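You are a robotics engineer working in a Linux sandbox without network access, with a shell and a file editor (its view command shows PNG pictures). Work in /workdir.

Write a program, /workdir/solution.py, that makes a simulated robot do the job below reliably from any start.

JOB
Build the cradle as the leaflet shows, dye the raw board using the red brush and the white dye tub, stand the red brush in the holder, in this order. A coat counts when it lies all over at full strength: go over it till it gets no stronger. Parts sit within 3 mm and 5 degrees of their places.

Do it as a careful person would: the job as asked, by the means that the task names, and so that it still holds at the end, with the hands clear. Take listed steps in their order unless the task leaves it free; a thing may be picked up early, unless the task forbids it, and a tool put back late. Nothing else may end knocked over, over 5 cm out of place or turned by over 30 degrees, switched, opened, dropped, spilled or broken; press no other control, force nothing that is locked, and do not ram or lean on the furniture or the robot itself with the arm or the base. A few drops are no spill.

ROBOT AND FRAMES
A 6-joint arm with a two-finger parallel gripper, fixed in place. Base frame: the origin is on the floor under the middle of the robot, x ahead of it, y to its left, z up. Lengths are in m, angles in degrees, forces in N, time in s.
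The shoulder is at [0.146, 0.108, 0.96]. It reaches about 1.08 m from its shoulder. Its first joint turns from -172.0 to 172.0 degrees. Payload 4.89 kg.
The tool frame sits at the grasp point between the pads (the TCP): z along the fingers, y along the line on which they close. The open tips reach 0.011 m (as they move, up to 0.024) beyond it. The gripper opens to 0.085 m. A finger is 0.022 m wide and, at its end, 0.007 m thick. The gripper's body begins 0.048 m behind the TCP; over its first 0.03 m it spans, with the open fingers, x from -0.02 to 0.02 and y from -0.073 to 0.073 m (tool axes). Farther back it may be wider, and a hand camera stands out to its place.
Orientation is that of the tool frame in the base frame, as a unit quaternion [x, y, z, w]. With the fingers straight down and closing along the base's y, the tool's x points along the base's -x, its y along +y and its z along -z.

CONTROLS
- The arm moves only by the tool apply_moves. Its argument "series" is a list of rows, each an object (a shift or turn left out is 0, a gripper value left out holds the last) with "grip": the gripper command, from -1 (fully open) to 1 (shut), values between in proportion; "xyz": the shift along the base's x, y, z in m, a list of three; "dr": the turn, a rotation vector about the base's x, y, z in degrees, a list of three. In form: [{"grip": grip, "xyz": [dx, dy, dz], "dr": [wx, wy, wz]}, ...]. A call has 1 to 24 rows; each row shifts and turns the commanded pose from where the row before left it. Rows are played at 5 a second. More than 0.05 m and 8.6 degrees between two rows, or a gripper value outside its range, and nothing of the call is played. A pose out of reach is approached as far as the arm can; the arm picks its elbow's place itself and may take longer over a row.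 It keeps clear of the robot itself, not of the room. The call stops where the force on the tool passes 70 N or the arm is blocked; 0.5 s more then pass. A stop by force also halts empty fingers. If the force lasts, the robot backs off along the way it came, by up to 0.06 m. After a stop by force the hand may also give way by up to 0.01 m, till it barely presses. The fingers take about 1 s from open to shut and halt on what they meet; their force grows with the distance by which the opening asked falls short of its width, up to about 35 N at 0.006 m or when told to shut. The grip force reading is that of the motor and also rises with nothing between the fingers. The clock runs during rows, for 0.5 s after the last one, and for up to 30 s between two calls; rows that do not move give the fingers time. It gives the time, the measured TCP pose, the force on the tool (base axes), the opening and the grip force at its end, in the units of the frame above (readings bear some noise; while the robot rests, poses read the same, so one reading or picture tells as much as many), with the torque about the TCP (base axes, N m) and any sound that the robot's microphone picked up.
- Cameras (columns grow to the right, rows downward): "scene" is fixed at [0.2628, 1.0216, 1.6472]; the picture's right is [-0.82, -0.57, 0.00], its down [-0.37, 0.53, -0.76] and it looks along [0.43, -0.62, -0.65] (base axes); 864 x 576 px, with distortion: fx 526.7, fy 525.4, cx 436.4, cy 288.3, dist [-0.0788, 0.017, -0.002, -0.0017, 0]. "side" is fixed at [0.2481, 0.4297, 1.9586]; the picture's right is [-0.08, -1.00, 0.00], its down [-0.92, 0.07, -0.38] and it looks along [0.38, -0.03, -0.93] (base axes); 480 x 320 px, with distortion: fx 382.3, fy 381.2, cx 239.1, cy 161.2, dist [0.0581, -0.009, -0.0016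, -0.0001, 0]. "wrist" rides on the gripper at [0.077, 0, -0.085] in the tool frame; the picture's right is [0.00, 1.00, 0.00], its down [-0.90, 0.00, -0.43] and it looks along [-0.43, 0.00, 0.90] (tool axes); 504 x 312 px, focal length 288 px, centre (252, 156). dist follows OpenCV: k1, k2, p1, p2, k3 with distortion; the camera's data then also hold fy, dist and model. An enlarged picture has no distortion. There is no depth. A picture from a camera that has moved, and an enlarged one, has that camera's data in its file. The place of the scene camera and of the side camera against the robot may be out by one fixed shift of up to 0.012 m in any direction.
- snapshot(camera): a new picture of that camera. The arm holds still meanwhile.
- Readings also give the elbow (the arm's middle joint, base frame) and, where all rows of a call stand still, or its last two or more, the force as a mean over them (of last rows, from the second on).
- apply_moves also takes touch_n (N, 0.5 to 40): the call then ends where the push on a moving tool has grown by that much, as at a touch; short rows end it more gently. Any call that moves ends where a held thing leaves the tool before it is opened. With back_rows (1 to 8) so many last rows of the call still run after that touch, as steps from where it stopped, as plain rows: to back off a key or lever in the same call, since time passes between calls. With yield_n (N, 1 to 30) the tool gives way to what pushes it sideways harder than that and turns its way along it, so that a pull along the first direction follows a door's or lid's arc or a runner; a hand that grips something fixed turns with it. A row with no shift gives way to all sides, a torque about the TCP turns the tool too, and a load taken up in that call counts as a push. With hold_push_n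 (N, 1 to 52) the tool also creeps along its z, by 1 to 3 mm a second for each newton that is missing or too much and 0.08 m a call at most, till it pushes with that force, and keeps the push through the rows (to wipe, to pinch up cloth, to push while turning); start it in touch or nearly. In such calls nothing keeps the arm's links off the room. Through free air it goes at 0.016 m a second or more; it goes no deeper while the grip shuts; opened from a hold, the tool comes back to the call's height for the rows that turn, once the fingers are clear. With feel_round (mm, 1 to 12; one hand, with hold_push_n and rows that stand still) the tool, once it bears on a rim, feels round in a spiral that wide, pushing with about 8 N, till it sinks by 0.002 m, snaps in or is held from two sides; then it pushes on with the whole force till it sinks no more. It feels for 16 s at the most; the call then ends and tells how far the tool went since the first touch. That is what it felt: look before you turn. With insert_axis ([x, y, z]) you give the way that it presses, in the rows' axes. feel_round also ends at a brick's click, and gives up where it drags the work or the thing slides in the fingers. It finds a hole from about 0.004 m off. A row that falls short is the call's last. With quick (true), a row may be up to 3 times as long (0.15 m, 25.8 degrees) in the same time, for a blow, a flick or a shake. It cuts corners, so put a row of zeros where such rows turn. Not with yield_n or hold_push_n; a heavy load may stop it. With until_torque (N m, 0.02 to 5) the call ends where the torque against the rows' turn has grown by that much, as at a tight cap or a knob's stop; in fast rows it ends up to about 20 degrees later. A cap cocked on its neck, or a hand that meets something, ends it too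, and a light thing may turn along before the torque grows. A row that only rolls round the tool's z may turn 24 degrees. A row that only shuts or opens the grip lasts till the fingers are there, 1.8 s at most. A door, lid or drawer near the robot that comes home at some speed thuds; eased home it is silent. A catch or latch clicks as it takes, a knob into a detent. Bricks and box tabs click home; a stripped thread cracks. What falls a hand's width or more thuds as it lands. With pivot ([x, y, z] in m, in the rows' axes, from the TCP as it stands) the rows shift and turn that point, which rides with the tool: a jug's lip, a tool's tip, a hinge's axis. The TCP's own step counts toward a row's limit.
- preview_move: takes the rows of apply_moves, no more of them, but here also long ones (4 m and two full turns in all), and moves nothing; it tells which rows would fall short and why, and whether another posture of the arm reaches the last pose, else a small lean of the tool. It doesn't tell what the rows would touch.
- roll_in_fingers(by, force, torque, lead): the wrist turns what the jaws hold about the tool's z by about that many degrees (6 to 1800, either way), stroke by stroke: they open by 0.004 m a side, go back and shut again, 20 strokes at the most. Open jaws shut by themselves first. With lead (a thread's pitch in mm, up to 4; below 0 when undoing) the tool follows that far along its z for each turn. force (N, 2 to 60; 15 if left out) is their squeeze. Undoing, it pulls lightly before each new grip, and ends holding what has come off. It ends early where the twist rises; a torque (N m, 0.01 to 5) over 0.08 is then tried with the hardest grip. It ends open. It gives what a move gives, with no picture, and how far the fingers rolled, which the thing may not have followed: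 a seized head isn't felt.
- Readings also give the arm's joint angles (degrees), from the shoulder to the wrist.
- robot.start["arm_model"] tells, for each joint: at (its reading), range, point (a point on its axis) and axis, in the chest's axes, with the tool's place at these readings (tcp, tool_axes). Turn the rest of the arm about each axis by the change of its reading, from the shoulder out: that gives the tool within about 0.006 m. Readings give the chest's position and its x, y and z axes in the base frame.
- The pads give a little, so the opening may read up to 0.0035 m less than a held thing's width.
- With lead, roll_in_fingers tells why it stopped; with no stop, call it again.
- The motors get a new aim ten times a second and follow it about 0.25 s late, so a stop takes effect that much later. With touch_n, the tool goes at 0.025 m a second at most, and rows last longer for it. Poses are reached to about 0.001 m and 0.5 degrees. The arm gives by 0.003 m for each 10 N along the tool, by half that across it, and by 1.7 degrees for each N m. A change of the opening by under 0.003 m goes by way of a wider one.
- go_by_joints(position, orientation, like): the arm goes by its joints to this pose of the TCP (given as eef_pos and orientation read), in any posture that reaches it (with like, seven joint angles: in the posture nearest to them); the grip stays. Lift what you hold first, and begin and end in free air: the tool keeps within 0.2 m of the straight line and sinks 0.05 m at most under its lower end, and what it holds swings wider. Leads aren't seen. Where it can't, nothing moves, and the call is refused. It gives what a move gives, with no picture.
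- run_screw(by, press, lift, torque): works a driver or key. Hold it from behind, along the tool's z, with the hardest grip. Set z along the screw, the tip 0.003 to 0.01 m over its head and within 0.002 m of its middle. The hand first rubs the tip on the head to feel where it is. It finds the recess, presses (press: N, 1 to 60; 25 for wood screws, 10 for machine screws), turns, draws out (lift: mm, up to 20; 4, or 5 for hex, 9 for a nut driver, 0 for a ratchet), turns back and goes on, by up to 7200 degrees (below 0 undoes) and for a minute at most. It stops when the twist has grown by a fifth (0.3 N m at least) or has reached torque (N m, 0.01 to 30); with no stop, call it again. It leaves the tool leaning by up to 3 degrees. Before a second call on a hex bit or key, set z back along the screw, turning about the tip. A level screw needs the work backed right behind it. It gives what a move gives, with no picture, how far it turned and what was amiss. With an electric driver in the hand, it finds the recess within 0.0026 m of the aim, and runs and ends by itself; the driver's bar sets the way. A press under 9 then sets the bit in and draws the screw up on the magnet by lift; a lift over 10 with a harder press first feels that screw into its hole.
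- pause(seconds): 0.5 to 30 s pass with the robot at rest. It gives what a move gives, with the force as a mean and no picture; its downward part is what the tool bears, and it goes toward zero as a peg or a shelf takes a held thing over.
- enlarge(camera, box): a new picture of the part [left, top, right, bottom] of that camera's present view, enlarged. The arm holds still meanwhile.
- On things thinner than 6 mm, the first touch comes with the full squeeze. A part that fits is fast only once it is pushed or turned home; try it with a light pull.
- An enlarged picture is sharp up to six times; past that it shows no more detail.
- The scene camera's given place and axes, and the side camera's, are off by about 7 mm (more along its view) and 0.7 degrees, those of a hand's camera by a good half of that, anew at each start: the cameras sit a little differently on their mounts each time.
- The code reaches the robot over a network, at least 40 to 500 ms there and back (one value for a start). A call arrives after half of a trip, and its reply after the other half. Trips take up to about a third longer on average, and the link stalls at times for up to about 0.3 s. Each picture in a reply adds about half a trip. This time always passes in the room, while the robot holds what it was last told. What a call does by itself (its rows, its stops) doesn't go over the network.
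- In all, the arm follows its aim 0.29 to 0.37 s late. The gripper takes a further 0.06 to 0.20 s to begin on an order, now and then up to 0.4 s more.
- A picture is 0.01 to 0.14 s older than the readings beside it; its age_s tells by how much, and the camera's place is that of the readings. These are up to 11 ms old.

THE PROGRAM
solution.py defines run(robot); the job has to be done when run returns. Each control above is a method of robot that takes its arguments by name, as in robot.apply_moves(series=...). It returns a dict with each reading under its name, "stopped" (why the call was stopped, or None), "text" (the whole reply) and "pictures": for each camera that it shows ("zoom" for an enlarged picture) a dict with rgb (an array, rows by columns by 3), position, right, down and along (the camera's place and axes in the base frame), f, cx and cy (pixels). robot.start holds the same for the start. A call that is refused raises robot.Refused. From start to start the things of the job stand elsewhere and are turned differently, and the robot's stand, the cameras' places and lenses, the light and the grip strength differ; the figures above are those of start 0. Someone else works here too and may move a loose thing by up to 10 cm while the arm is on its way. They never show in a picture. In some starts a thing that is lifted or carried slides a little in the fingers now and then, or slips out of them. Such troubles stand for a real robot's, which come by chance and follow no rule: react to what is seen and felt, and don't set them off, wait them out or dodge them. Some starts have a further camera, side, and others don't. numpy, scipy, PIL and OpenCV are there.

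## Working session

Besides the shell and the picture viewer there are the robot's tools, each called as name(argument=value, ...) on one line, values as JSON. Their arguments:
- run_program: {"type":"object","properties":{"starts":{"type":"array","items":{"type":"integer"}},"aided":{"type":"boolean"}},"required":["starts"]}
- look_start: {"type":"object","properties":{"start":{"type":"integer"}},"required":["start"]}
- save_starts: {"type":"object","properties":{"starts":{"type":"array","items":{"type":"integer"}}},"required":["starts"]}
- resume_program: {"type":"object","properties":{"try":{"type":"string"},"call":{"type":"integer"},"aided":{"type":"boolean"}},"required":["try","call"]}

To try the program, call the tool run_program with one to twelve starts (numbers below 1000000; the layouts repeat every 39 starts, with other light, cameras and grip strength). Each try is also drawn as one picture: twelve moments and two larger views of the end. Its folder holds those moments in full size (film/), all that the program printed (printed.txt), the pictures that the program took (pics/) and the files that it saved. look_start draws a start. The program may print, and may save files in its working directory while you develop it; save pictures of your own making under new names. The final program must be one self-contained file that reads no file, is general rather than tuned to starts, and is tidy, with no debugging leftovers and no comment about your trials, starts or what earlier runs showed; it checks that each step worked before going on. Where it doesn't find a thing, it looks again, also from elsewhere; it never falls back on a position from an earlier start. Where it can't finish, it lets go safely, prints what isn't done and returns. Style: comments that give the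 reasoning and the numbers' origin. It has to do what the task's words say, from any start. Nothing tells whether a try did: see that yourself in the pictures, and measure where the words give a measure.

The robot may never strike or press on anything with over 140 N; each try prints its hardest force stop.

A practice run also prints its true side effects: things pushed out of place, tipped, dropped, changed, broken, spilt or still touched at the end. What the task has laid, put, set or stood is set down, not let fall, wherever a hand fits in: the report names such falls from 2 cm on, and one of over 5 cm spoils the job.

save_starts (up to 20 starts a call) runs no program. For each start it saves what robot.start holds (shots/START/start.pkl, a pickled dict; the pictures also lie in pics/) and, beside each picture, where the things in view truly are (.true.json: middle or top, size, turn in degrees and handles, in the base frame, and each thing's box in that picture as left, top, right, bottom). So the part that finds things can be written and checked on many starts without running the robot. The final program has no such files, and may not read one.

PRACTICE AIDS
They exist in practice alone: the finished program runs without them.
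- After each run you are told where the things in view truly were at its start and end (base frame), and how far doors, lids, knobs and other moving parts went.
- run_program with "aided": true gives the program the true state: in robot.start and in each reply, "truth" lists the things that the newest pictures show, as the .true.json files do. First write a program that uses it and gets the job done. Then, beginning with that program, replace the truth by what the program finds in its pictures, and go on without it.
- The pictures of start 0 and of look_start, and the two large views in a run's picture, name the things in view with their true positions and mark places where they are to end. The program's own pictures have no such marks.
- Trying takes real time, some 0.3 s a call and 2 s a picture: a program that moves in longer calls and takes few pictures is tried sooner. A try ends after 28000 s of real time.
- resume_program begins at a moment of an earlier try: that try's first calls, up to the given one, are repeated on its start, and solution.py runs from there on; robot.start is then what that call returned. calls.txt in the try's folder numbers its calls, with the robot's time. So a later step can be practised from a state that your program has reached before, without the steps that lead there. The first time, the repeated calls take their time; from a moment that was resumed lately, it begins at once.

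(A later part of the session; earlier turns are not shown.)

View /workdir/dev/s.png

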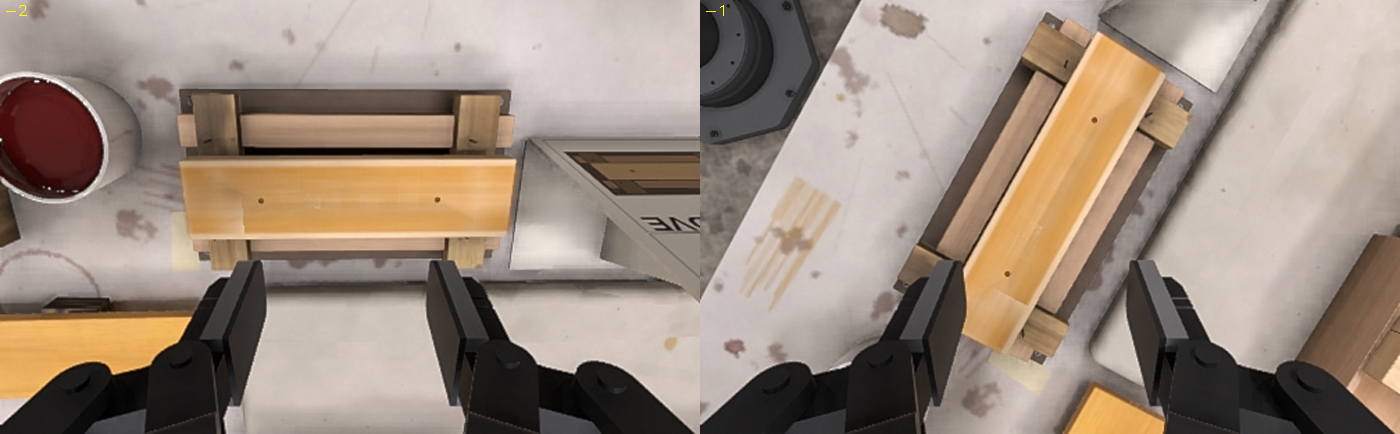

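```bash
cd /workdir && cp -r dev/src dev/src_bak_060 && wc -l dev/src/*.py && cat dev/src/40_plan.py
```

```text
   112 dev/src/10_geometry.py
   122 dev/src/20_shapes.py
   152 dev/src/30_arm.py
   265 dev/src/35_eye.py
   345 dev/src/40_plan.py
   321 dev/src/50_scout.py
   238 dev/src/60_hand.py
   256 dev/src/70_job.py
    13 dev/src/80_run.py
   171 dev/src/90_aided.py
    69 dev/src/90_dev.py
    14 dev/src/91_track.py
     9 dev/src/92_wander.py
    29 dev/src/93_brush.py
     8 dev/src/94_lane.py
    13 dev/src/95_offset.py
    34 dev/src/96_drop.py
    20 dev/src/96_flip.py
    12 dev/src/97_first.py
    11 dev/src/97_hang.py
    13 dev/src/97_jam.py
    36 dev/src/98_coat.py
    27 dev/src/98_lean.py
    30 dev/src/98_shallow.py
    31 dev/src/98_slide.py
    23 dev/src/98_tub.py
    13 dev/src/99_state.py
  2387 total
# ---------------------------------------------------------------- planning
HOVER = 0.05  # the open hand comes in this far above a grasp: over the tallest part (36 mm)
LIFT = 0.022  # parts are carried low, so that one that slips has little way to fall
PLAY = 0.010  # the fingers come down this much wider than what they take


def about_length(shape, angle):
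    """A turn of a shape about its own long axis."""
    return shape.middle @ pose(turn=(angle, 0, 0)) @ inv(shape.middle)


def lowest(solid):
    return (solid[..., 2, 3] - abs(solid[..., 2, :3]).sum(-1)).min(-1)


def highest(solid):
    return (solid[..., 2, 3] + abs(solid[..., 2, :3]).sum(-1)).max(-1)


def squared(frame):
    """The pose, turned about its origin till its most upright axis is quite upright."""
    up = frame[2, :3]
    axis = frame[:3, abs(up).argmax()] * np.sign(up[abs(up).argmax()])
    turn = Rotation.align_vectors([(0, 0, 1)], [axis])[0].as_rotvec(degrees=True)
    return pose(frame[:3, 3], turn) @ pose(-frame[:3, 3]) @ frame


def levelled(thing):
    """The thing's pose, squared about its middle."""
    return squared(thing.frame @ thing.shape.middle) @ inv(thing.shape.middle)


def resting(shape, frame, level):
    """The pose, raised or lowered till the shape touches that level."""
    return raised(frame, level - lowest(frame @ shape.hull))


def backed(tools, distance):
    """Tool poses drawn back as steeply as they can be without a pad brushing what lies between the fingers."""
    across = tools[..., :3, 1]
    return pose(distance * unit((0, 0, 1) - across * across[..., 2:])) @ tools


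def hovering(tools, top=0):
    """The poses over grasps at which the fingertips are clear of a part that reaches up to `top`."""
    return backed(tools, np.maximum(HOVER, top - tools[..., 2, 3:] + 0.036))


def holds(shape):
    """Where a shape can be gripped: from which of its long faces, its width and height there, and where along it."""
    for face in range(4):
        places = [(shape.size[1:], np.linspace(-1, 1, 9) * shape.size[0] / 4)]
        if shape is BAR:  # between the bearers or outside them; from the side, past the nails
            places = [(shape.size[1:], np.array([-60, 60] if face % 2 else [-64, -12, -8, -4, 0, 4, 8, 12, 64]) * MM)]
        if shape is BRUSH:  # on its handle or, to get it out of a corner, on its ferrule or the bristles' root
            places = [((0.016, 0.012), np.array([25, 35, 45, 55, 68]) * MM),
                      ((0.027, 0.012), np.array([-30, -40, -50, -60]) * MM)]
        for section, offsets in places:
            yield face, *(section[::-1] if face % 2 else section), offsets


class Grasp:
    """The tool's pose in a part's frame, the width between the pads, and what speaks against it."""

    def __init__(self, frame=None, width=0, cost=np.inf, roll=0):
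        self.frame, self.width, self.cost, self.roll = frame, width, cost, roll


class Planner:
    """Chooses grasps, viewpoints and routes that the arm reaches and that touch nothing."""

    def __init__(self, arm, eye):
        self.arm, self.eye = arm, eye
        self.things = []
        self.failed = []  # poses at which a grasp did not come off, or to which a part could not be carried
        self.fixtures = self.ground = self.keep_out = boxes((0, 2000, -2000, 2000, 0, 1))
        self.origin, self.bench, self.front = np.eye(4), 0.0, 0.0

    def lay_out(self, plate):
        """Takes the plate's frame (y toward the robot) for the bench's.

        The fingertips work 3 mm over bench and plate, so as obstacles these lie 10 mm too low.
        Behind the plate lie a wrapped board and a slat, and behind those all sorts of taller things.
        """
        self.origin, self.bench = plate, plate[2, 3]
        self.ground = plate @ np.concatenate([boxes((-1500, 1000, -1000, 300, -100, 0)), PLATE.solid])
        clutter = plate @ boxes((-103, 1000, -1000, -95, 0, 32), (-1500, -103, -1000, -112, 0, 35))
        self.fixtures = np.concatenate([raised(self.ground, -0.010), clutter])
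        self.keep_out = plate @ boxes((-1500, 1000, -1000, -230, 0, 150))

    def obstacles(self, *without):
        hulls = [thing.hull for thing in self.things if thing not in without]
        return np.concatenate([self.fixtures, self.keep_out] + hulls)

    def times_failed(self, poses):
        """How often a pose within about 12 mm and 12 degrees of each of these has come to nothing."""
        return sum((abs(poses - other) < (0.2, 0.2, 0.2, 0.012)).all((-2, -1)) for other in self.failed)

    def room(self, tools, moving, obstacles):
        """Clearance at each tool pose, of the boxes that ride with it and of the forearm's end."""
        tools = np.reshape(tools, (-1, 4, 4))
        joint = np.tile(boxes((-65, 65) * 3), (len(tools), 1, 1))
        joint[:, :3, 3] = self.arm.posture(tools)[1] + self.arm.shoulder
        placed = np.concatenate([tools[:, None] @ moving, joint[:, None]], axis=1)
        return gaps(placed.reshape(-1, 4, 4), obstacles).reshape(len(tools), -1).min(1)

    @staticmethod
    def detours(start, end):
        """Ways between two poses: straight, or higher up and nearer to the robot, turning early, late or evenly."""
        a, b = start[:3, 3], end[:3, 3]
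        yield [start, end]
        for rise, back in itertools.product((0, 0.01, 0.02, 0.035, 0.05, 0.08, 0.12, 0.2, 0.3),
                                            (0, 0.02, 0.04, 0.07, 0.11, 0.22)):
            z = max(a[2], b[2]) + rise
            for xa, xb in np.array([(a[0], b[0]), (a[0], a[0]), (b[0], b[0])]) - back:
                up, above, early, late = start.copy(), end.copy(), end.copy(), start.copy()
                up[:3, 3] = early[:3, 3] = xa, a[1], z
                above[:3, 3] = late[:3, 3] = xb, b[1], z
                yield from ([start, up, above, end], [start, early, above, end], [start, up, late, end],
                            [start, up, early, above, end], [start, up, late, above, end])

    def drawback(self, way, load):
        """What speaks against a way. A load is kept low, back from the bench's edge and off the tub."""
        path = apply(np.array(way), np.zeros(3) if load is None else load)
        legs = np.linalg.norm(np.diff(path, axis=0), axis=1)
        cost = legs.sum() + 3 * path[1:, 2].max()
        if load is None:
            return cost
        outward = apply(inv(self.origin), path) @ (0, 1, 0.4)  # the higher a fall, the farther it may bounce
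        tub = next(thing for thing in self.things if thing.shape is TUB)
        over_tub = np.linalg.norm(np.linspace(path[:-1], path[1:], 20)[..., :2] - tub.place[:2], axis=2) < 0.065
        near_edge = outward.max() - max(self.front - 0.04, outward[0], outward[-1])
        return cost + 50 * max(near_edge, 0) + 4 * over_tub.mean(0) @ legs

    def route(self, end, moving, obstacles, load=None):
        """Poses from here to `end` on the best way that keeps clear; `load` is a held thing's middle (tool frame)."""
        start = self.arm.tool
        a, b = start[:3, 3], end[:3, 3]
        options = [(0.02 * len(way) + self.drawback(way, load), way) for way in self.detours(start, end)]
        at_ends = self.room([start, end], moving, obstacles)
        reach = min(0.008, self.arm.spare_reach([start, end]).min() - MM)
        least, best = np.inf, None
        for cost, way in sorted(options, key=lambda option: option[0]):
            if cost >= least:
                break
            fine = np.array([t for p, q in zip(way, way[1:]) for t in self.arm.line(p, q, 0.015)])
            # Between the corners, a load that is held off its middle swings wide as the hand turns.
            cost = max(cost, 0.02 * len(way) + self.drawback([start, *fine], load))
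            if cost >= least or self.arm.spare_reach(fine).min() < reach:
                continue
            # 16 mm cover the drift and a slide in the fingers; close to the ends less has to do.
            from_ends = np.linalg.norm(fine[:, None, :3, 3] - [a, b], axis=2)
            wanted = np.minimum((at_ends - MM + 0.1 * from_ends).min(1), 0.016)
            room = self.room(fine, moving, obstacles)
            short = max((wanted - room).max(), 0)
            cost += (short / 0.010) ** 2
            if cost < least and short < 0.010 and room.min() > min(0.002, at_ends.min() - MM):
                least, best = cost, way
        if best is None:
            raise NoWay("found no clear route")
        step = ROW_SHIFT if load is None else 0.03
        # A still row at each corner lets the arm catch up with its aim.
        return [t for p, q in zip(best, best[1:]) for t in self.arm.line(p, q, step) + [q]]

    def way_out(self, moving, obstacles):
        """The pose 5 cm to the side or up, in the direction in which the clearance grows most."""
        steps = unit(np.array(list(itertools.product((-1, 0, 1), (-1, 0, 1), (0, 1)))))
        ways = np.array([pose(np.linspace(0.01 * step, 0.05 * step, 5)) @ self.arm.tool for step in steps])
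        room = self.room(ways, moving, obstacles).reshape(len(ways), -1)
        reached = self.arm.spare_reach(ways[:, -1]) >= min(self.arm.spare_reach(self.arm.tool)[0], 0.008)
        return ways[reached][(room.min(1) + 0.2 * room[:, -1])[reached].argmax(), -1]

    def viewpoint(self, target, distance, yaw, moving, tilt=(0, 0)):
        """A tool pose whose camera looks at `target`.

        The view is straight down (or tilted as asked) where the arm can; else it leans toward the robot.
        """
        ray = self.eye.mount[:3, :3] @ unit(np.array([0, -0.05, 1]))  # a little clear of the fingers
        upright = pose(turn=(0, np.degrees(np.arctan2(-ray[0], ray[2])), 0)) @ DOWN
        outward = unit((target - self.arm.shoulder) * (1, 1, 0))
        options = sorted(itertools.product(range(0, 51, 5), (0, -15, 15, -30, 30, -60, 60, -90, 90), (1, 1.25, 1.6)),
                         key=lambda o: o[0] + abs(o[1]) / 2 + 60 * (o[2] - 1))
        for lean, spin, farther in options:
            tool = (pose(target, lean * np.cross((0, 0, -1), outward)) @ pose(turn=(*tilt, 0))
                    @ flat((0, 0, 0), yaw + spin) @ upright @ pose(-self.eye.mount[:3, 3] - ray * distance * farther))
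            if self.arm.spare_reach(tool)[0] > 0.02 and self.room(tool, moving, self.obstacles())[0] > 0.025:
                return tool
        raise NoWay("found no place to look from")

    @functools.cache
    def grasps(self, shape, rolled=False):
        """For each of a shape's holds: the width across it, the grasps there, and their costs.

        Either the pads' middle lies on the part's axis or, for a part that lies on something, their lowest corner
        stays 3 or 7 mm over its far face, or 10 mm to pass over the plate's edge. The pads need 5 mm of its side;
        those of a rolled hand have to get past its middle, or they squeeze it out.
        """
        families = []
        for face, width, height, offsets in holds(shape):
            tip = fingertip(width)
            toward = pose((0, 0, shape.size[2] / 2), (90 * face, 0, 0))
            shortfalls = [(short, cost) for short, cost in ((0.003, 0.5), (0.007, 2), (0.0105, 4))
                          if short < (height / 2 if rolled else height - 0.0049)]
            frames, costs = [], []
            for side, lean in itertools.product((0, 180), range(-75, 76, 5)):
                sin, cos = np.sin(np.radians(lean)), np.cos(np.radians(lean))
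                turn = flat((0, 0, 0), side) @ pose(turn=(0, lean, 0)) @ DOWN
                deepest = tip * cos + 0.011 * abs(sin) - height / 2
                for above, past, cost in [(0.005 * cos, 0.005, 0)] + [(deepest + s, 0.014, c) for s, c in shortfalls]:
                    for offset in offsets:
                        frames.append(toward @ pose((offset - past * turn[0, 2], 0, above)) @ turn)
                        costs.append(cost + (abs(offset - 0.045) / 0.03 + (75 - abs(lean)) / 50 + (width > 0.015)
                                             if shape is BRUSH else abs(offset) / 0.03 + (lean / 45) ** 2))
            frames = np.array(frames)
            # A slide along the part shows only if the camera sees one of its cross edges, and not end-on.
            # That matters little for the board, which has nothing to fit into.
            normals = shape.edges[:, 1:3]
            across = (abs(normals @ toward[:3, 1]).max(1) < 0.5) & ((normals @ toward[:3, 2]).max(1) > 0.5)
            seen = np.array([apply(camera, shape.edges[across, 0]) for camera in inv(frames @ self.eye.mount)])
            down, far = seen[..., 1] / seen[..., 2], seen[..., 2]
            in_view = ((down > -0.46) & (down < 0.3) & (far < (0.25 if shape is BRUSH else 0.16))).any(1)
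            in_view &= np.linalg.norm((inv(shape.middle) @ frames @ self.eye.mount)[:, 1:3, 3], axis=1) > 0.05
            hand = hand_boxes(width + PLAY)
            clear = gaps((frames[:, None] @ hand).reshape(-1, 4, 4), shape.hull).reshape(len(frames), -1).min(1)
            keep = clear > (0.003 if shape is not BRUSH else -0.001)
            families.append((width, frames[keep], (np.array(costs) + 4 * ~in_view * (shape is not BOARD))[keep]))
        return families

    def strain(self, tools, opening, obstacles, top=0, steep=0.45):
        """Cost of working at these poses, and of hovering over them: it grows as clearance or reach run short."""
        hand, above = hand_boxes(opening), hovering(tools, top)
        reach = np.minimum(self.arm.spare_reach(tools), self.arm.spare_reach(above))
        cost = np.full(len(tools), np.inf)
        usable = (lowest(tools[:, None] @ hand) > self.bench + 0.0015) & (reach > 0.003) & (tools[:, 2, 2] < -steep)
        if usable.any():
            usable[usable] = self.room(tools[usable], hand, self.ground[1:]) > 0.0015
        if usable.any():
            room = np.min([self.room(poses[usable], hand, obstacles) for poses in (tools, above)], axis=0)
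            cost[usable] = np.where(room > MM, np.maximum(0.010 - room, 0) / 0.003, np.inf)
        return cost + np.maximum(0.02 - reach, 0) / 0.006

    def ways_to_take(self, part, frame, rolled=True):
        """The grasps that are possible with the part at that pose, cheapest first.

        Where the knuckles need room, as beside the leaflet, the hand may come down rolled about the
        part's length; the part turns flush with the pads as they shut, the brush's round handle most easily.
        """
        found, step, top = [], 15 if part.shape is BRUSH else 5, highest(frame @ part.shape.hull)
        for rolls in ((0, -1, 1), (-2, 2, -3, 3)) if rolled else ((0,),):
            for roll, width, frames, costs in ((k, *way) for k in rolls for way in self.grasps(part.shape, k != 0)):
                tools = frame @ about_length(part.shape, step * roll) @ frames
                total = costs + abs(roll) / 0.6 + self.strain(tools, width + PLAY, self.obstacles(part), top)
                # Pads that shut from above and below would lever a leaning part, and with it what it leans on.
                total += 5 * tools[:, 2, 1] ** 2
                total += 2 * self.times_failed(tools)
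                found += [Grasp(frames[i], width, total[i], step * roll) for i in np.nonzero(np.isfinite(total))[0]]
            if found:
                break
        return sorted(found, key=lambda grasp: grasp.cost)

    def best_for(self, part, grasps, goals):
        """The cheapest of the grasps once holding the part at each of the goals is counted in."""
        best = Grasp()
        for width in {grasp.width for grasp in grasps}:
            group = [grasp for grasp in grasps if grasp.width == width]
            frames = np.array([grasp.frame for grasp in group])
            strains = [self.strain(goal @ frames, width + PLAY, self.obstacles(part), highest(goal @ part.shape.hull))
                       for goal in goals]
            total = np.array([grasp.cost for grasp in group]) + np.mean(strains, axis=0)
            total += np.linalg.norm(turn_of(goals[0] @ inv(part.frame))) / 360  # the less turning the better
            if total.min() < best.cost:
                chosen = group[np.argmin(total)]
                best = Grasp(chosen.frame, width, total.min(), chosen.roll)
        return best

    def from_edge(self, solid):
        return self.front - apply(inv(self.origin) @ solid, CORNERS)[..., 1].max()

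    def spots(self, part, rests, toward):
        """Free places on the bench for a part, in any of those postures, the nearest on the way first."""
        shape, obstacles = part.shape, self.obstacles(part)[1:]
        grid = [(u, v, 0) for u in np.arange(-0.5, 0.45, 0.03) for v in np.arange(-0.03, self.front, 0.03)]
        places = apply(self.origin, grid)
        way = np.linalg.norm(places - part.place, axis=1) + 0.5 * np.linalg.norm(places - toward, axis=1)
        for place in places[np.argsort(way)]:
            for yaw, rest in itertools.product(range(0, 360, 45), rests):
                spot = resting(shape, flat(place, yaw_of(self.origin) + yaw) @ rest @ inv(shape.middle), self.bench)
                if self.from_edge(spot @ shape.hull) > 0.015 and gaps(spot @ shape.hull, obstacles).min() > 0.02:
                    yield spot

    def by_way_of(self, part, grasps, goals):
        """A grasp and a place to set the part down, from which a second grasp takes it to one of the goals.

        A part that lies on the wrong face has to stand on its end in between: the hand can turn it
        by a quarter about the line between the pads, but not about its length. The brush is laid down.
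        """
        rests, toward, aims = [np.eye(4)], goals[0][:3, 3], [(goal, 0) for goal in goals]
        if part.shape is BRUSH:
            rests = [pose(turn=(roll, 0, 0)) for roll in range(0, 360, 90)]
        elif part.frame[2, 2] < 0.7:  # if need be, it may take a third grasp, after it was laid on its right face
            aims += [(spot, 10) for spot in itertools.islice(self.spots(part, rests, toward), 0, 60, 5)]
            rests = rests + [pose(turn=(0, 90, 0)), pose(turn=(0, -90, 0))]
        rests = [rest for rest in rests if any((rest @ grasp.frame)[2, 2] < -0.45 for grasp in grasps)]
        best, best_spot, tried = Grasp(), None, 0
        for spot in itertools.islice(self.spots(part, rests, toward), 400):
            first = self.best_for(part, grasps, [spot])
            if first.cost + 1 < best.cost:
                onward = self.ways_to_take(part, spot, rolled=False)
                first.cost += min(extra + self.best_for(part, onward, [aim]).cost
                                  for aim, extra in aims if first.cost + extra < best.cost)
                tried += 1
                if first.cost < best.cost:
                    best, best_spot = first, spot
            if best.cost < grasps[0].cost + 3 + tried / 4:  # the longer the search, the less choosy
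                break
        return best, best_spot

    def way_to_slide(self, part):
        """What to slide, with the shut fingers at which pose and by what shift, so that the part can be gripped."""
        beside = [thing for thing in self.things if thing.shape in (BEARER, BAR, BOARD) and thing is not part
                  and lowest(thing.hull) < self.bench + 0.004 and gaps(thing.hull, part.hull).min() < 0.02]
        ways = len(self.ways_to_take(part, part.frame, rolled=False))  # none of them will do
        for length, mover, heading in itertools.product((0.02, 0.04, 0.08, 0.13), [part] + beside, range(0, 360, 45)):
            start, obstacles = mover.frame, self.obstacles(mover)
            shift = pose(apply(flat((0, 0, 0), yaw_of(start) + heading), (length, 0, 0)))
            room = [gaps(pose(s * shift[:3, 3]) @ mover.hull, np.concatenate([obstacles[2:], self.ground[1:]])).min()
                    for s in np.linspace(0, 1, 8)]
            overhangs = self.from_edge(shift @ mover.hull) < min(self.from_edge(mover.hull), 0.005)
            if min(room) < min(room[0], 0) - MM or overhangs:
                continue
            mover.frame = shift @ start
            still_leans = mover is part and room[-1] < 0.002
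            helps = len(self.ways_to_take(part, part.frame if still_leans else levelled(part), rolled=False)) > 2 * ways
            mover.frame = start
            for roll in (0, 15, -15) if helps else ():
                _, frames, costs = zip(*self.grasps(mover.shape))
                ridge = pose((0, 0, highest(mover.hull) - mover.centre[2])) @ levelled(mover) @ mover.shape.middle
                tools = ridge @ pose(turn=(roll, 0, 0)) @ inv(ridge) @ levelled(mover) @ np.concatenate(frames)
                tools[:, 2, 3] += highest(mover.hull) - lowest(tools[:, None] @ hand_boxes(0))
                costs = np.concatenate(costs) + sum(self.strain(at, 0, obstacles) for at in (tools, shift @ tools))
                if np.isfinite(costs.min()):
                    return mover, tools[costs.argmin()], shift
        raise NoWay(f"found no way to get at the {part.shape.name}")
```

```bash
cd /workdir && cat dev/src/60_hand.py
```

```text
# ---------------------------------------------------------------- taking and setting down
GIVE_ACROSS = 0.00015  # m per N: how the arm gives sideways, by its data sheet
# How a held thing may have moved, about the TCP: across, between the pads, down; and the turns about these.
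IN_FINGERS = np.array([0.001, 0.0015, 0.003, 0.4, 1.5, 0.4])
ALONG_PADS = (1, 0, 1, 0, 1, 0)  # only in these ways can it go far
SLIDE = 0.012  # half a pad's width
SEATED = 0.0028  # a part that is not in rests at least 5 mm high, the depth of the shallowest notch
LIGHT_PUSH = 3.5  # N: a harder push would turn a part in the fingers
# Corners (mm) of the path on which a part is felt into its place: along it, across it, then in rows.
FEELING = ((4.5, 0), (-4.5, 0), (0, 0), (0, 3.5), (0, -3.5), (3, -3), (3, 3), (1.5, 3), (1.5, -3),
           (-1.5, -3), (-1.5, 3), (-3, 3), (-3, -3))


class Handler(Scout):
    """Takes things up, carries them and sets them down."""

    def headroom(self, part, frame):
        """How high a part must be over that pose to be free of whatever it sits in or on."""
        for height in (LIFT, 0.035, 0.05, 0.07, 0.1):
            if gaps(raised(frame, height) @ part.shape.hull, self.plan.obstacles(part)).min() > 0.006:
                break
        return height

    def spread(self, part, tool, width):
        """Opens the fingers as wide as there is room for at that pose."""
        for opening in (width + 4 * PLAY, width + 2 * PLAY, width + PLAY):
            hand = hand_boxes(min(opening, WIDE_OPEN))
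            if self.plan.room([tool, hovering(tool)], hand, self.plan.obstacles(part)).min() > 0.008:
                break
        self.arm.grip(opening)

    def take(self, part, grasp):
        """Looks closely at the part, grips it and lifts it."""
        arm, shape, planned = self.arm, part.shape, part.frame

        def aim(within=0.02):
            if abs(apply(part.frame @ shape.hull, CORNERS) - apply(planned @ shape.hull, CORNERS)).max() > within:
                raise Trouble(f"the {shape.name} lies otherwise than was planned for")
            return part.frame @ about_length(shape, grasp.roll) @ grasp.frame

        self.plan.failed.append(aim())  # until it has worked
        self.spread(part, aim(), grasp.width)
        views = [self.look_at(part.centre, 0.27, yaw_of(aim() @ DOWN))]
        self.locate(part, views)
        self.travel(hovering(aim(), highest(part.hull)))
        views.append(self.look())
        earlier = part.frame
        self.locate(part, views[1:], 0.2 * SLIDING)
        aim(within=0.012)  # someone may have moved it while the arm was on its way
        fits = [self.eye.fit(shape, start, views, SLIDING, self.others(part)) for start in (part.frame, earlier)]
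        part.frame = fits[1][0] if fits[1][1] > fits[0][1] + 0.1 else fits[0][0]
        tool = aim(within=0.006)
        part.unsure = True  # until it is in the fingers
        arm.settle(hovering(tool, highest(part.hull)), 0.0015)
        if arm.creep(tool, 0.017, touch=6):
            raise Trouble(f"the fingers met something on the way down to the {shape.name}")
        arm.settle(tool, MM)
        gripped = arm.tool
        arm.grip(0)
        if abs(arm.opening - grasp.width) > 0.005:
            raise Trouble(f"the fingers missed the {shape.name}")
        self.plan.failed.pop()
        # The pads square and centre the part; along it and in height it stays as the tool found it.
        off = apply(inv(tool), gripped[:3, 3]) * (1, 0, 1)
        self.held, self.grasp = part, grasp.frame @ pose(off)
        arm.holding, part.unsure = arm.opening, False
        if arm.creep(raised(gripped, self.headroom(part, part.frame)), 0.015, touch=20):
            raise Trouble(f"the {shape.name} caught on something as it was lifted")
        # A part that lay flat may have been moved along between the open fingers.
        self.measure_hold(slide=0.1 if shape in PARTS and abs(planned[2, 0]) < 0.5 else SLIDE)
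        if abs(self.grasp - grasp.frame)[0, 3] > 0.025:
            raise Trouble(f"the {shape.name} was gripped too far along")

    def measure_hold(self, slide=SLIDE):
        """Takes a picture and corrects how the held thing sits in the fingers."""
        part, views, tool = self.held, [self.look()], self.arm.tool
        pivot, covers = flat(tool[:3, 3], yaw_of(tool @ flat((0, 0, 0), 90)) - 90), self.others(part)
        frame, borne = self.eye.track(part.shape, part.frame, views, IN_FINGERS, covers, 10,
                                      roam=IN_FINGERS * ALONG_PADS, slide=slide, pivot=pivot)
        if borne < 0.35:
            raise Trouble(f"could not make out how the {part.shape.name} sits in the fingers")
        part.frame, self.grasp = frame, inv(frame) @ tool
        return views[0]

    def press_home(self, goal):
        """Lowers the held thing in short steps till it bears; returns how high over the goal it came to rest."""
        arm, tool = self.arm, goal @ self.grasp
        free = arm.force
        for _ in range(50):
            push, left = arm.force - free, arm.tool[2, 3] - tool[2, 3]
            if push[2] > (3 if left < SEATED else 5) or left < -0.012:
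                break
            # Where a dowel or a notch pushes it aside, that is the way in: go along with it.
            guided = (abs(push[:2]) > 1.5) & (self.held.shape is not BOARD)
            tool[:2, 3] = np.where(guided, arm.tool[:2, 3] + push[:2] * GIVE_ACROSS, tool[:2, 3])
            arm.straight(raised(tool, left - np.clip(left / 2, 0.0015, 0.003 if push[2] < 1.5 else 0.0015)))
        return arm.tool[2, 3] - tool[2, 3]

    def feel_about(self, goal):
        """Slides the held thing about under a light push, a millimetre at a time; returns whether it dropped in."""
        arm, start = self.arm, self.arm.tool
        for corner in FEELING:
            target = start[:3, 3] + goal[:3, :3] @ (*corner, 0) * MM
            for _ in range(10):
                way = (target - arm.tool[:3, 3]) * (1, 1, 0)
                if np.linalg.norm(way) < 0.0007 or arm.force @ unit(way) < -6:  # there, or against a wall
                    break
                step = unit(way) * min(np.linalg.norm(way), 0.0012)
                arm.play([{"xyz": step.tolist()}, {}], hold_push_n=LIGHT_PUSH, insert_axis=[0, 0, -1])
                if arm.tool[2, 3] < start[2, 3] - 0.002:
                    return True
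        return False

    def seat(self, goal):
        """Lowers the held thing into its place, by feel if it lands on a rim; returns whether it is in."""
        arm, home = self.arm, (goal @ self.grasp)[2, 3]
        # Held by its far end, the brush's length is known less well; and any depth in the holder will do.
        allowed = 0.015 if self.held.shape is BRUSH else SEATED
        if self.press_home(goal) < allowed:
            return True
        for _ in range(2):  # a bar drops twice: over the bearers, and into their notches
            if not self.feel_about(goal):
                break
            for _ in range(6):
                before = arm.tool[2, 3]
                arm.play([{}] * 5, hold_push_n=LIGHT_PUSH, insert_axis=[0, 0, -1], yield_n=2)
                if arm.tool[2, 3] > before - MM / 2:
                    break
            if arm.tool[2, 3] < home + allowed:
                return True
        return False

    def attainable(self, goal):
        """The goal; tipped a little if the part has turned in the fingers so that the hand has no room there."""
        part = self.held
        for tip in (0, 2, -2, 4, -4, 6, -6):
            aim = goal @ part.shape.middle @ pose(turn=tip * self.grasp[:3, 1]) @ inv(part.shape.middle)
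            aim = resting(part.shape, aim, lowest(goal @ part.shape.hull))
            tool = raised(aim @ self.grasp, 0.003)  # it may drop that last bit if the fingertips land first
            if np.isfinite(self.plan.strain(tool[None], self.arm.opening, self.plan.obstacles(part))[0]):
                return aim
        raise Trouble(f"the {part.shape.name} has slid too far in the fingers")

    def put(self, goal):
        """Carries the held thing to the goal, sets it down and lets go."""
        arm, part = self.arm, self.held
        height = self.headroom(part, goal)
        self.travel(raised(goal @ self.grasp, height))
        for last_try in (False, True):
            self.measure_hold()
            aim = self.attainable(goal)
            arm.settle(raised(aim @ self.grasp, height - 0.004))
            if self.seat(aim):
                return self.let_go()
            if last_try and (arm.tool - aim @ self.grasp)[2, 3] < 2 * SEATED:
                part.unsure = True  # a fingertip may have landed first: let go, and look whether it drops in
                self.let_go()
                break
            arm.creep(raised(arm.tool, goal[2, 3] + height - (arm.tool @ inv(self.grasp))[2, 3]), 0.015, touch=20)
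        raise Trouble(f"the {part.shape.name} would not go into its place")

    def let_go(self):
        arm, part, tool, width = self.arm, self.held, self.arm.tool, self.arm.opening
        part.frame, part.fell, self.held = tool @ inv(self.grasp), False, None
        if abs(part.frame[2, 0]) > 0.9:  # what stands on end first comes to rest between pads 2 mm away
            arm.grip(width + 0.004)
            arm.play([{}] * 5)
        self.spread(part, tool, width)
        if arm.creep(hovering(tool, highest(part.hull)), 0.025, touch=6):
            part.unsure = True
            raise Trouble(f"the fingers caught on the {part.shape.name}")

    def deliver(self, goal):
        """Puts the held thing at the goal and looks how it has come to rest."""
        part = self.held
        self.put(goal)
        part.frame = resting(part.shape, squared(part.frame), lowest(goal @ part.shape.hull))
        if part.shape is BRUSH:  # it may lean, which one view does not tell from a change of height
            self.locate(part, self.look_round(part.centre, 0.25), LEANING)
        else:
            self.locate(part, [self.look_at(part.centre, 0.27, yaw_of(self.arm.tool @ DOWN))])

    def set_aside(self):
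        """Sets the held part down on the nearest free place, on a face that the present hold allows."""
        part, hand = self.held, hand_boxes(self.arm.opening + PLAY)
        part.frame = self.arm.tool @ inv(self.grasp)
        rests = [about_length(part.shape, 90 * k) @ inv(part.shape.middle) for k in range(4)]
        rests = [pose(turn=turn_of(rest)) for rest in rests if (rest @ self.grasp)[2, 2] < -0.2]
        spots = self.plan.spots(part, rests or [pose(turn=turn_of(squared(part.frame)))], part.place)
        for spot in (spot for spot in spots if not self.plan.times_failed(spot)):
            tool = spot @ self.grasp
            tool = raised(tool, np.clip(self.plan.bench + 0.002 - lowest(tool @ hand), 0, 0.015))
            if self.plan.strain(tool[None], self.arm.opening + PLAY, self.plan.obstacles(part), steep=0.2)[0] < 3:
                self.plan.failed.append(spot)  # until it is reached
                self.travel(raised(tool, LIFT))
                self.plan.failed.pop()
                self.press_home(tool @ inv(self.grasp))
                part.unsure = True
                return self.let_go()
        raise Trouble(f"found no place to set the {part.shape.name} down")

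    def give_up_hold(self):
        """As a last resort lowers the held thing where it is, as far as the hand has room, and lets go."""
        tools = pose(np.outer(np.arange(0, 0.3, 0.005), (0, 0, -1))) @ self.arm.tool
        room = self.plan.room(tools, hand_boxes(self.arm.opening + PLAY), self.plan.obstacles(self.held))
        clear = np.cumprod((room > 0.012) & (self.arm.spare_reach(tools) > 0)).sum()
        self.arm.straight(tools[max(clear - 1, 0)], touch_n=3)
        self.let_go()

    def make_room(self, part):
        """Frees a part that the fingers cannot get around: presses on it, or on its neighbour, and slides that away."""
        arm, part.unsure = self.arm, True
        mover, tool, shift = self.plan.way_to_slide(part)
        arm.grip(0)
        self.travel(raised(tool, 0.02))
        mover.unsure = True
        if arm.creep(raised(tool, -0.022), 0.014, touch=3):  # a bar's ends lie 18 mm under its nails' points
            path = [arm.tool] * 5 + arm.line(arm.tool, shift @ arm.tool, 0.005)  # the push builds up first
            arm.follow(path, hold_push_n=8, insert_axis=[0, 0, -1])
            mover.frame = shift @ mover.frame
        raise Trouble(f"the fingers had no room around the {part.shape.name}")

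    def bring(self, parts, goals):
        """Moves one of the parts to one of the goals or, where no one grasp does that, a stage toward it."""
        ways = {part: self.plan.ways_to_take(part, part.frame) for part in parts}
        grasp, part, goal = min(((self.plan.best_for(part, ways[part], [goal]), part, goal)
                                 for part in parts for goal in goals), key=lambda option: option[0].cost)
        if grasp.cost > 7:
            for other in filter(ways.get, parts):
                staged, spot = self.plan.by_way_of(other, ways[other], goals)
                if staged.cost + 1 < grasp.cost:
                    grasp, part, goal = staged, other, spot
        if grasp.frame is None:
            return self.make_room(part)
        self.take(part, grasp)
        self.deliver(goal)
```

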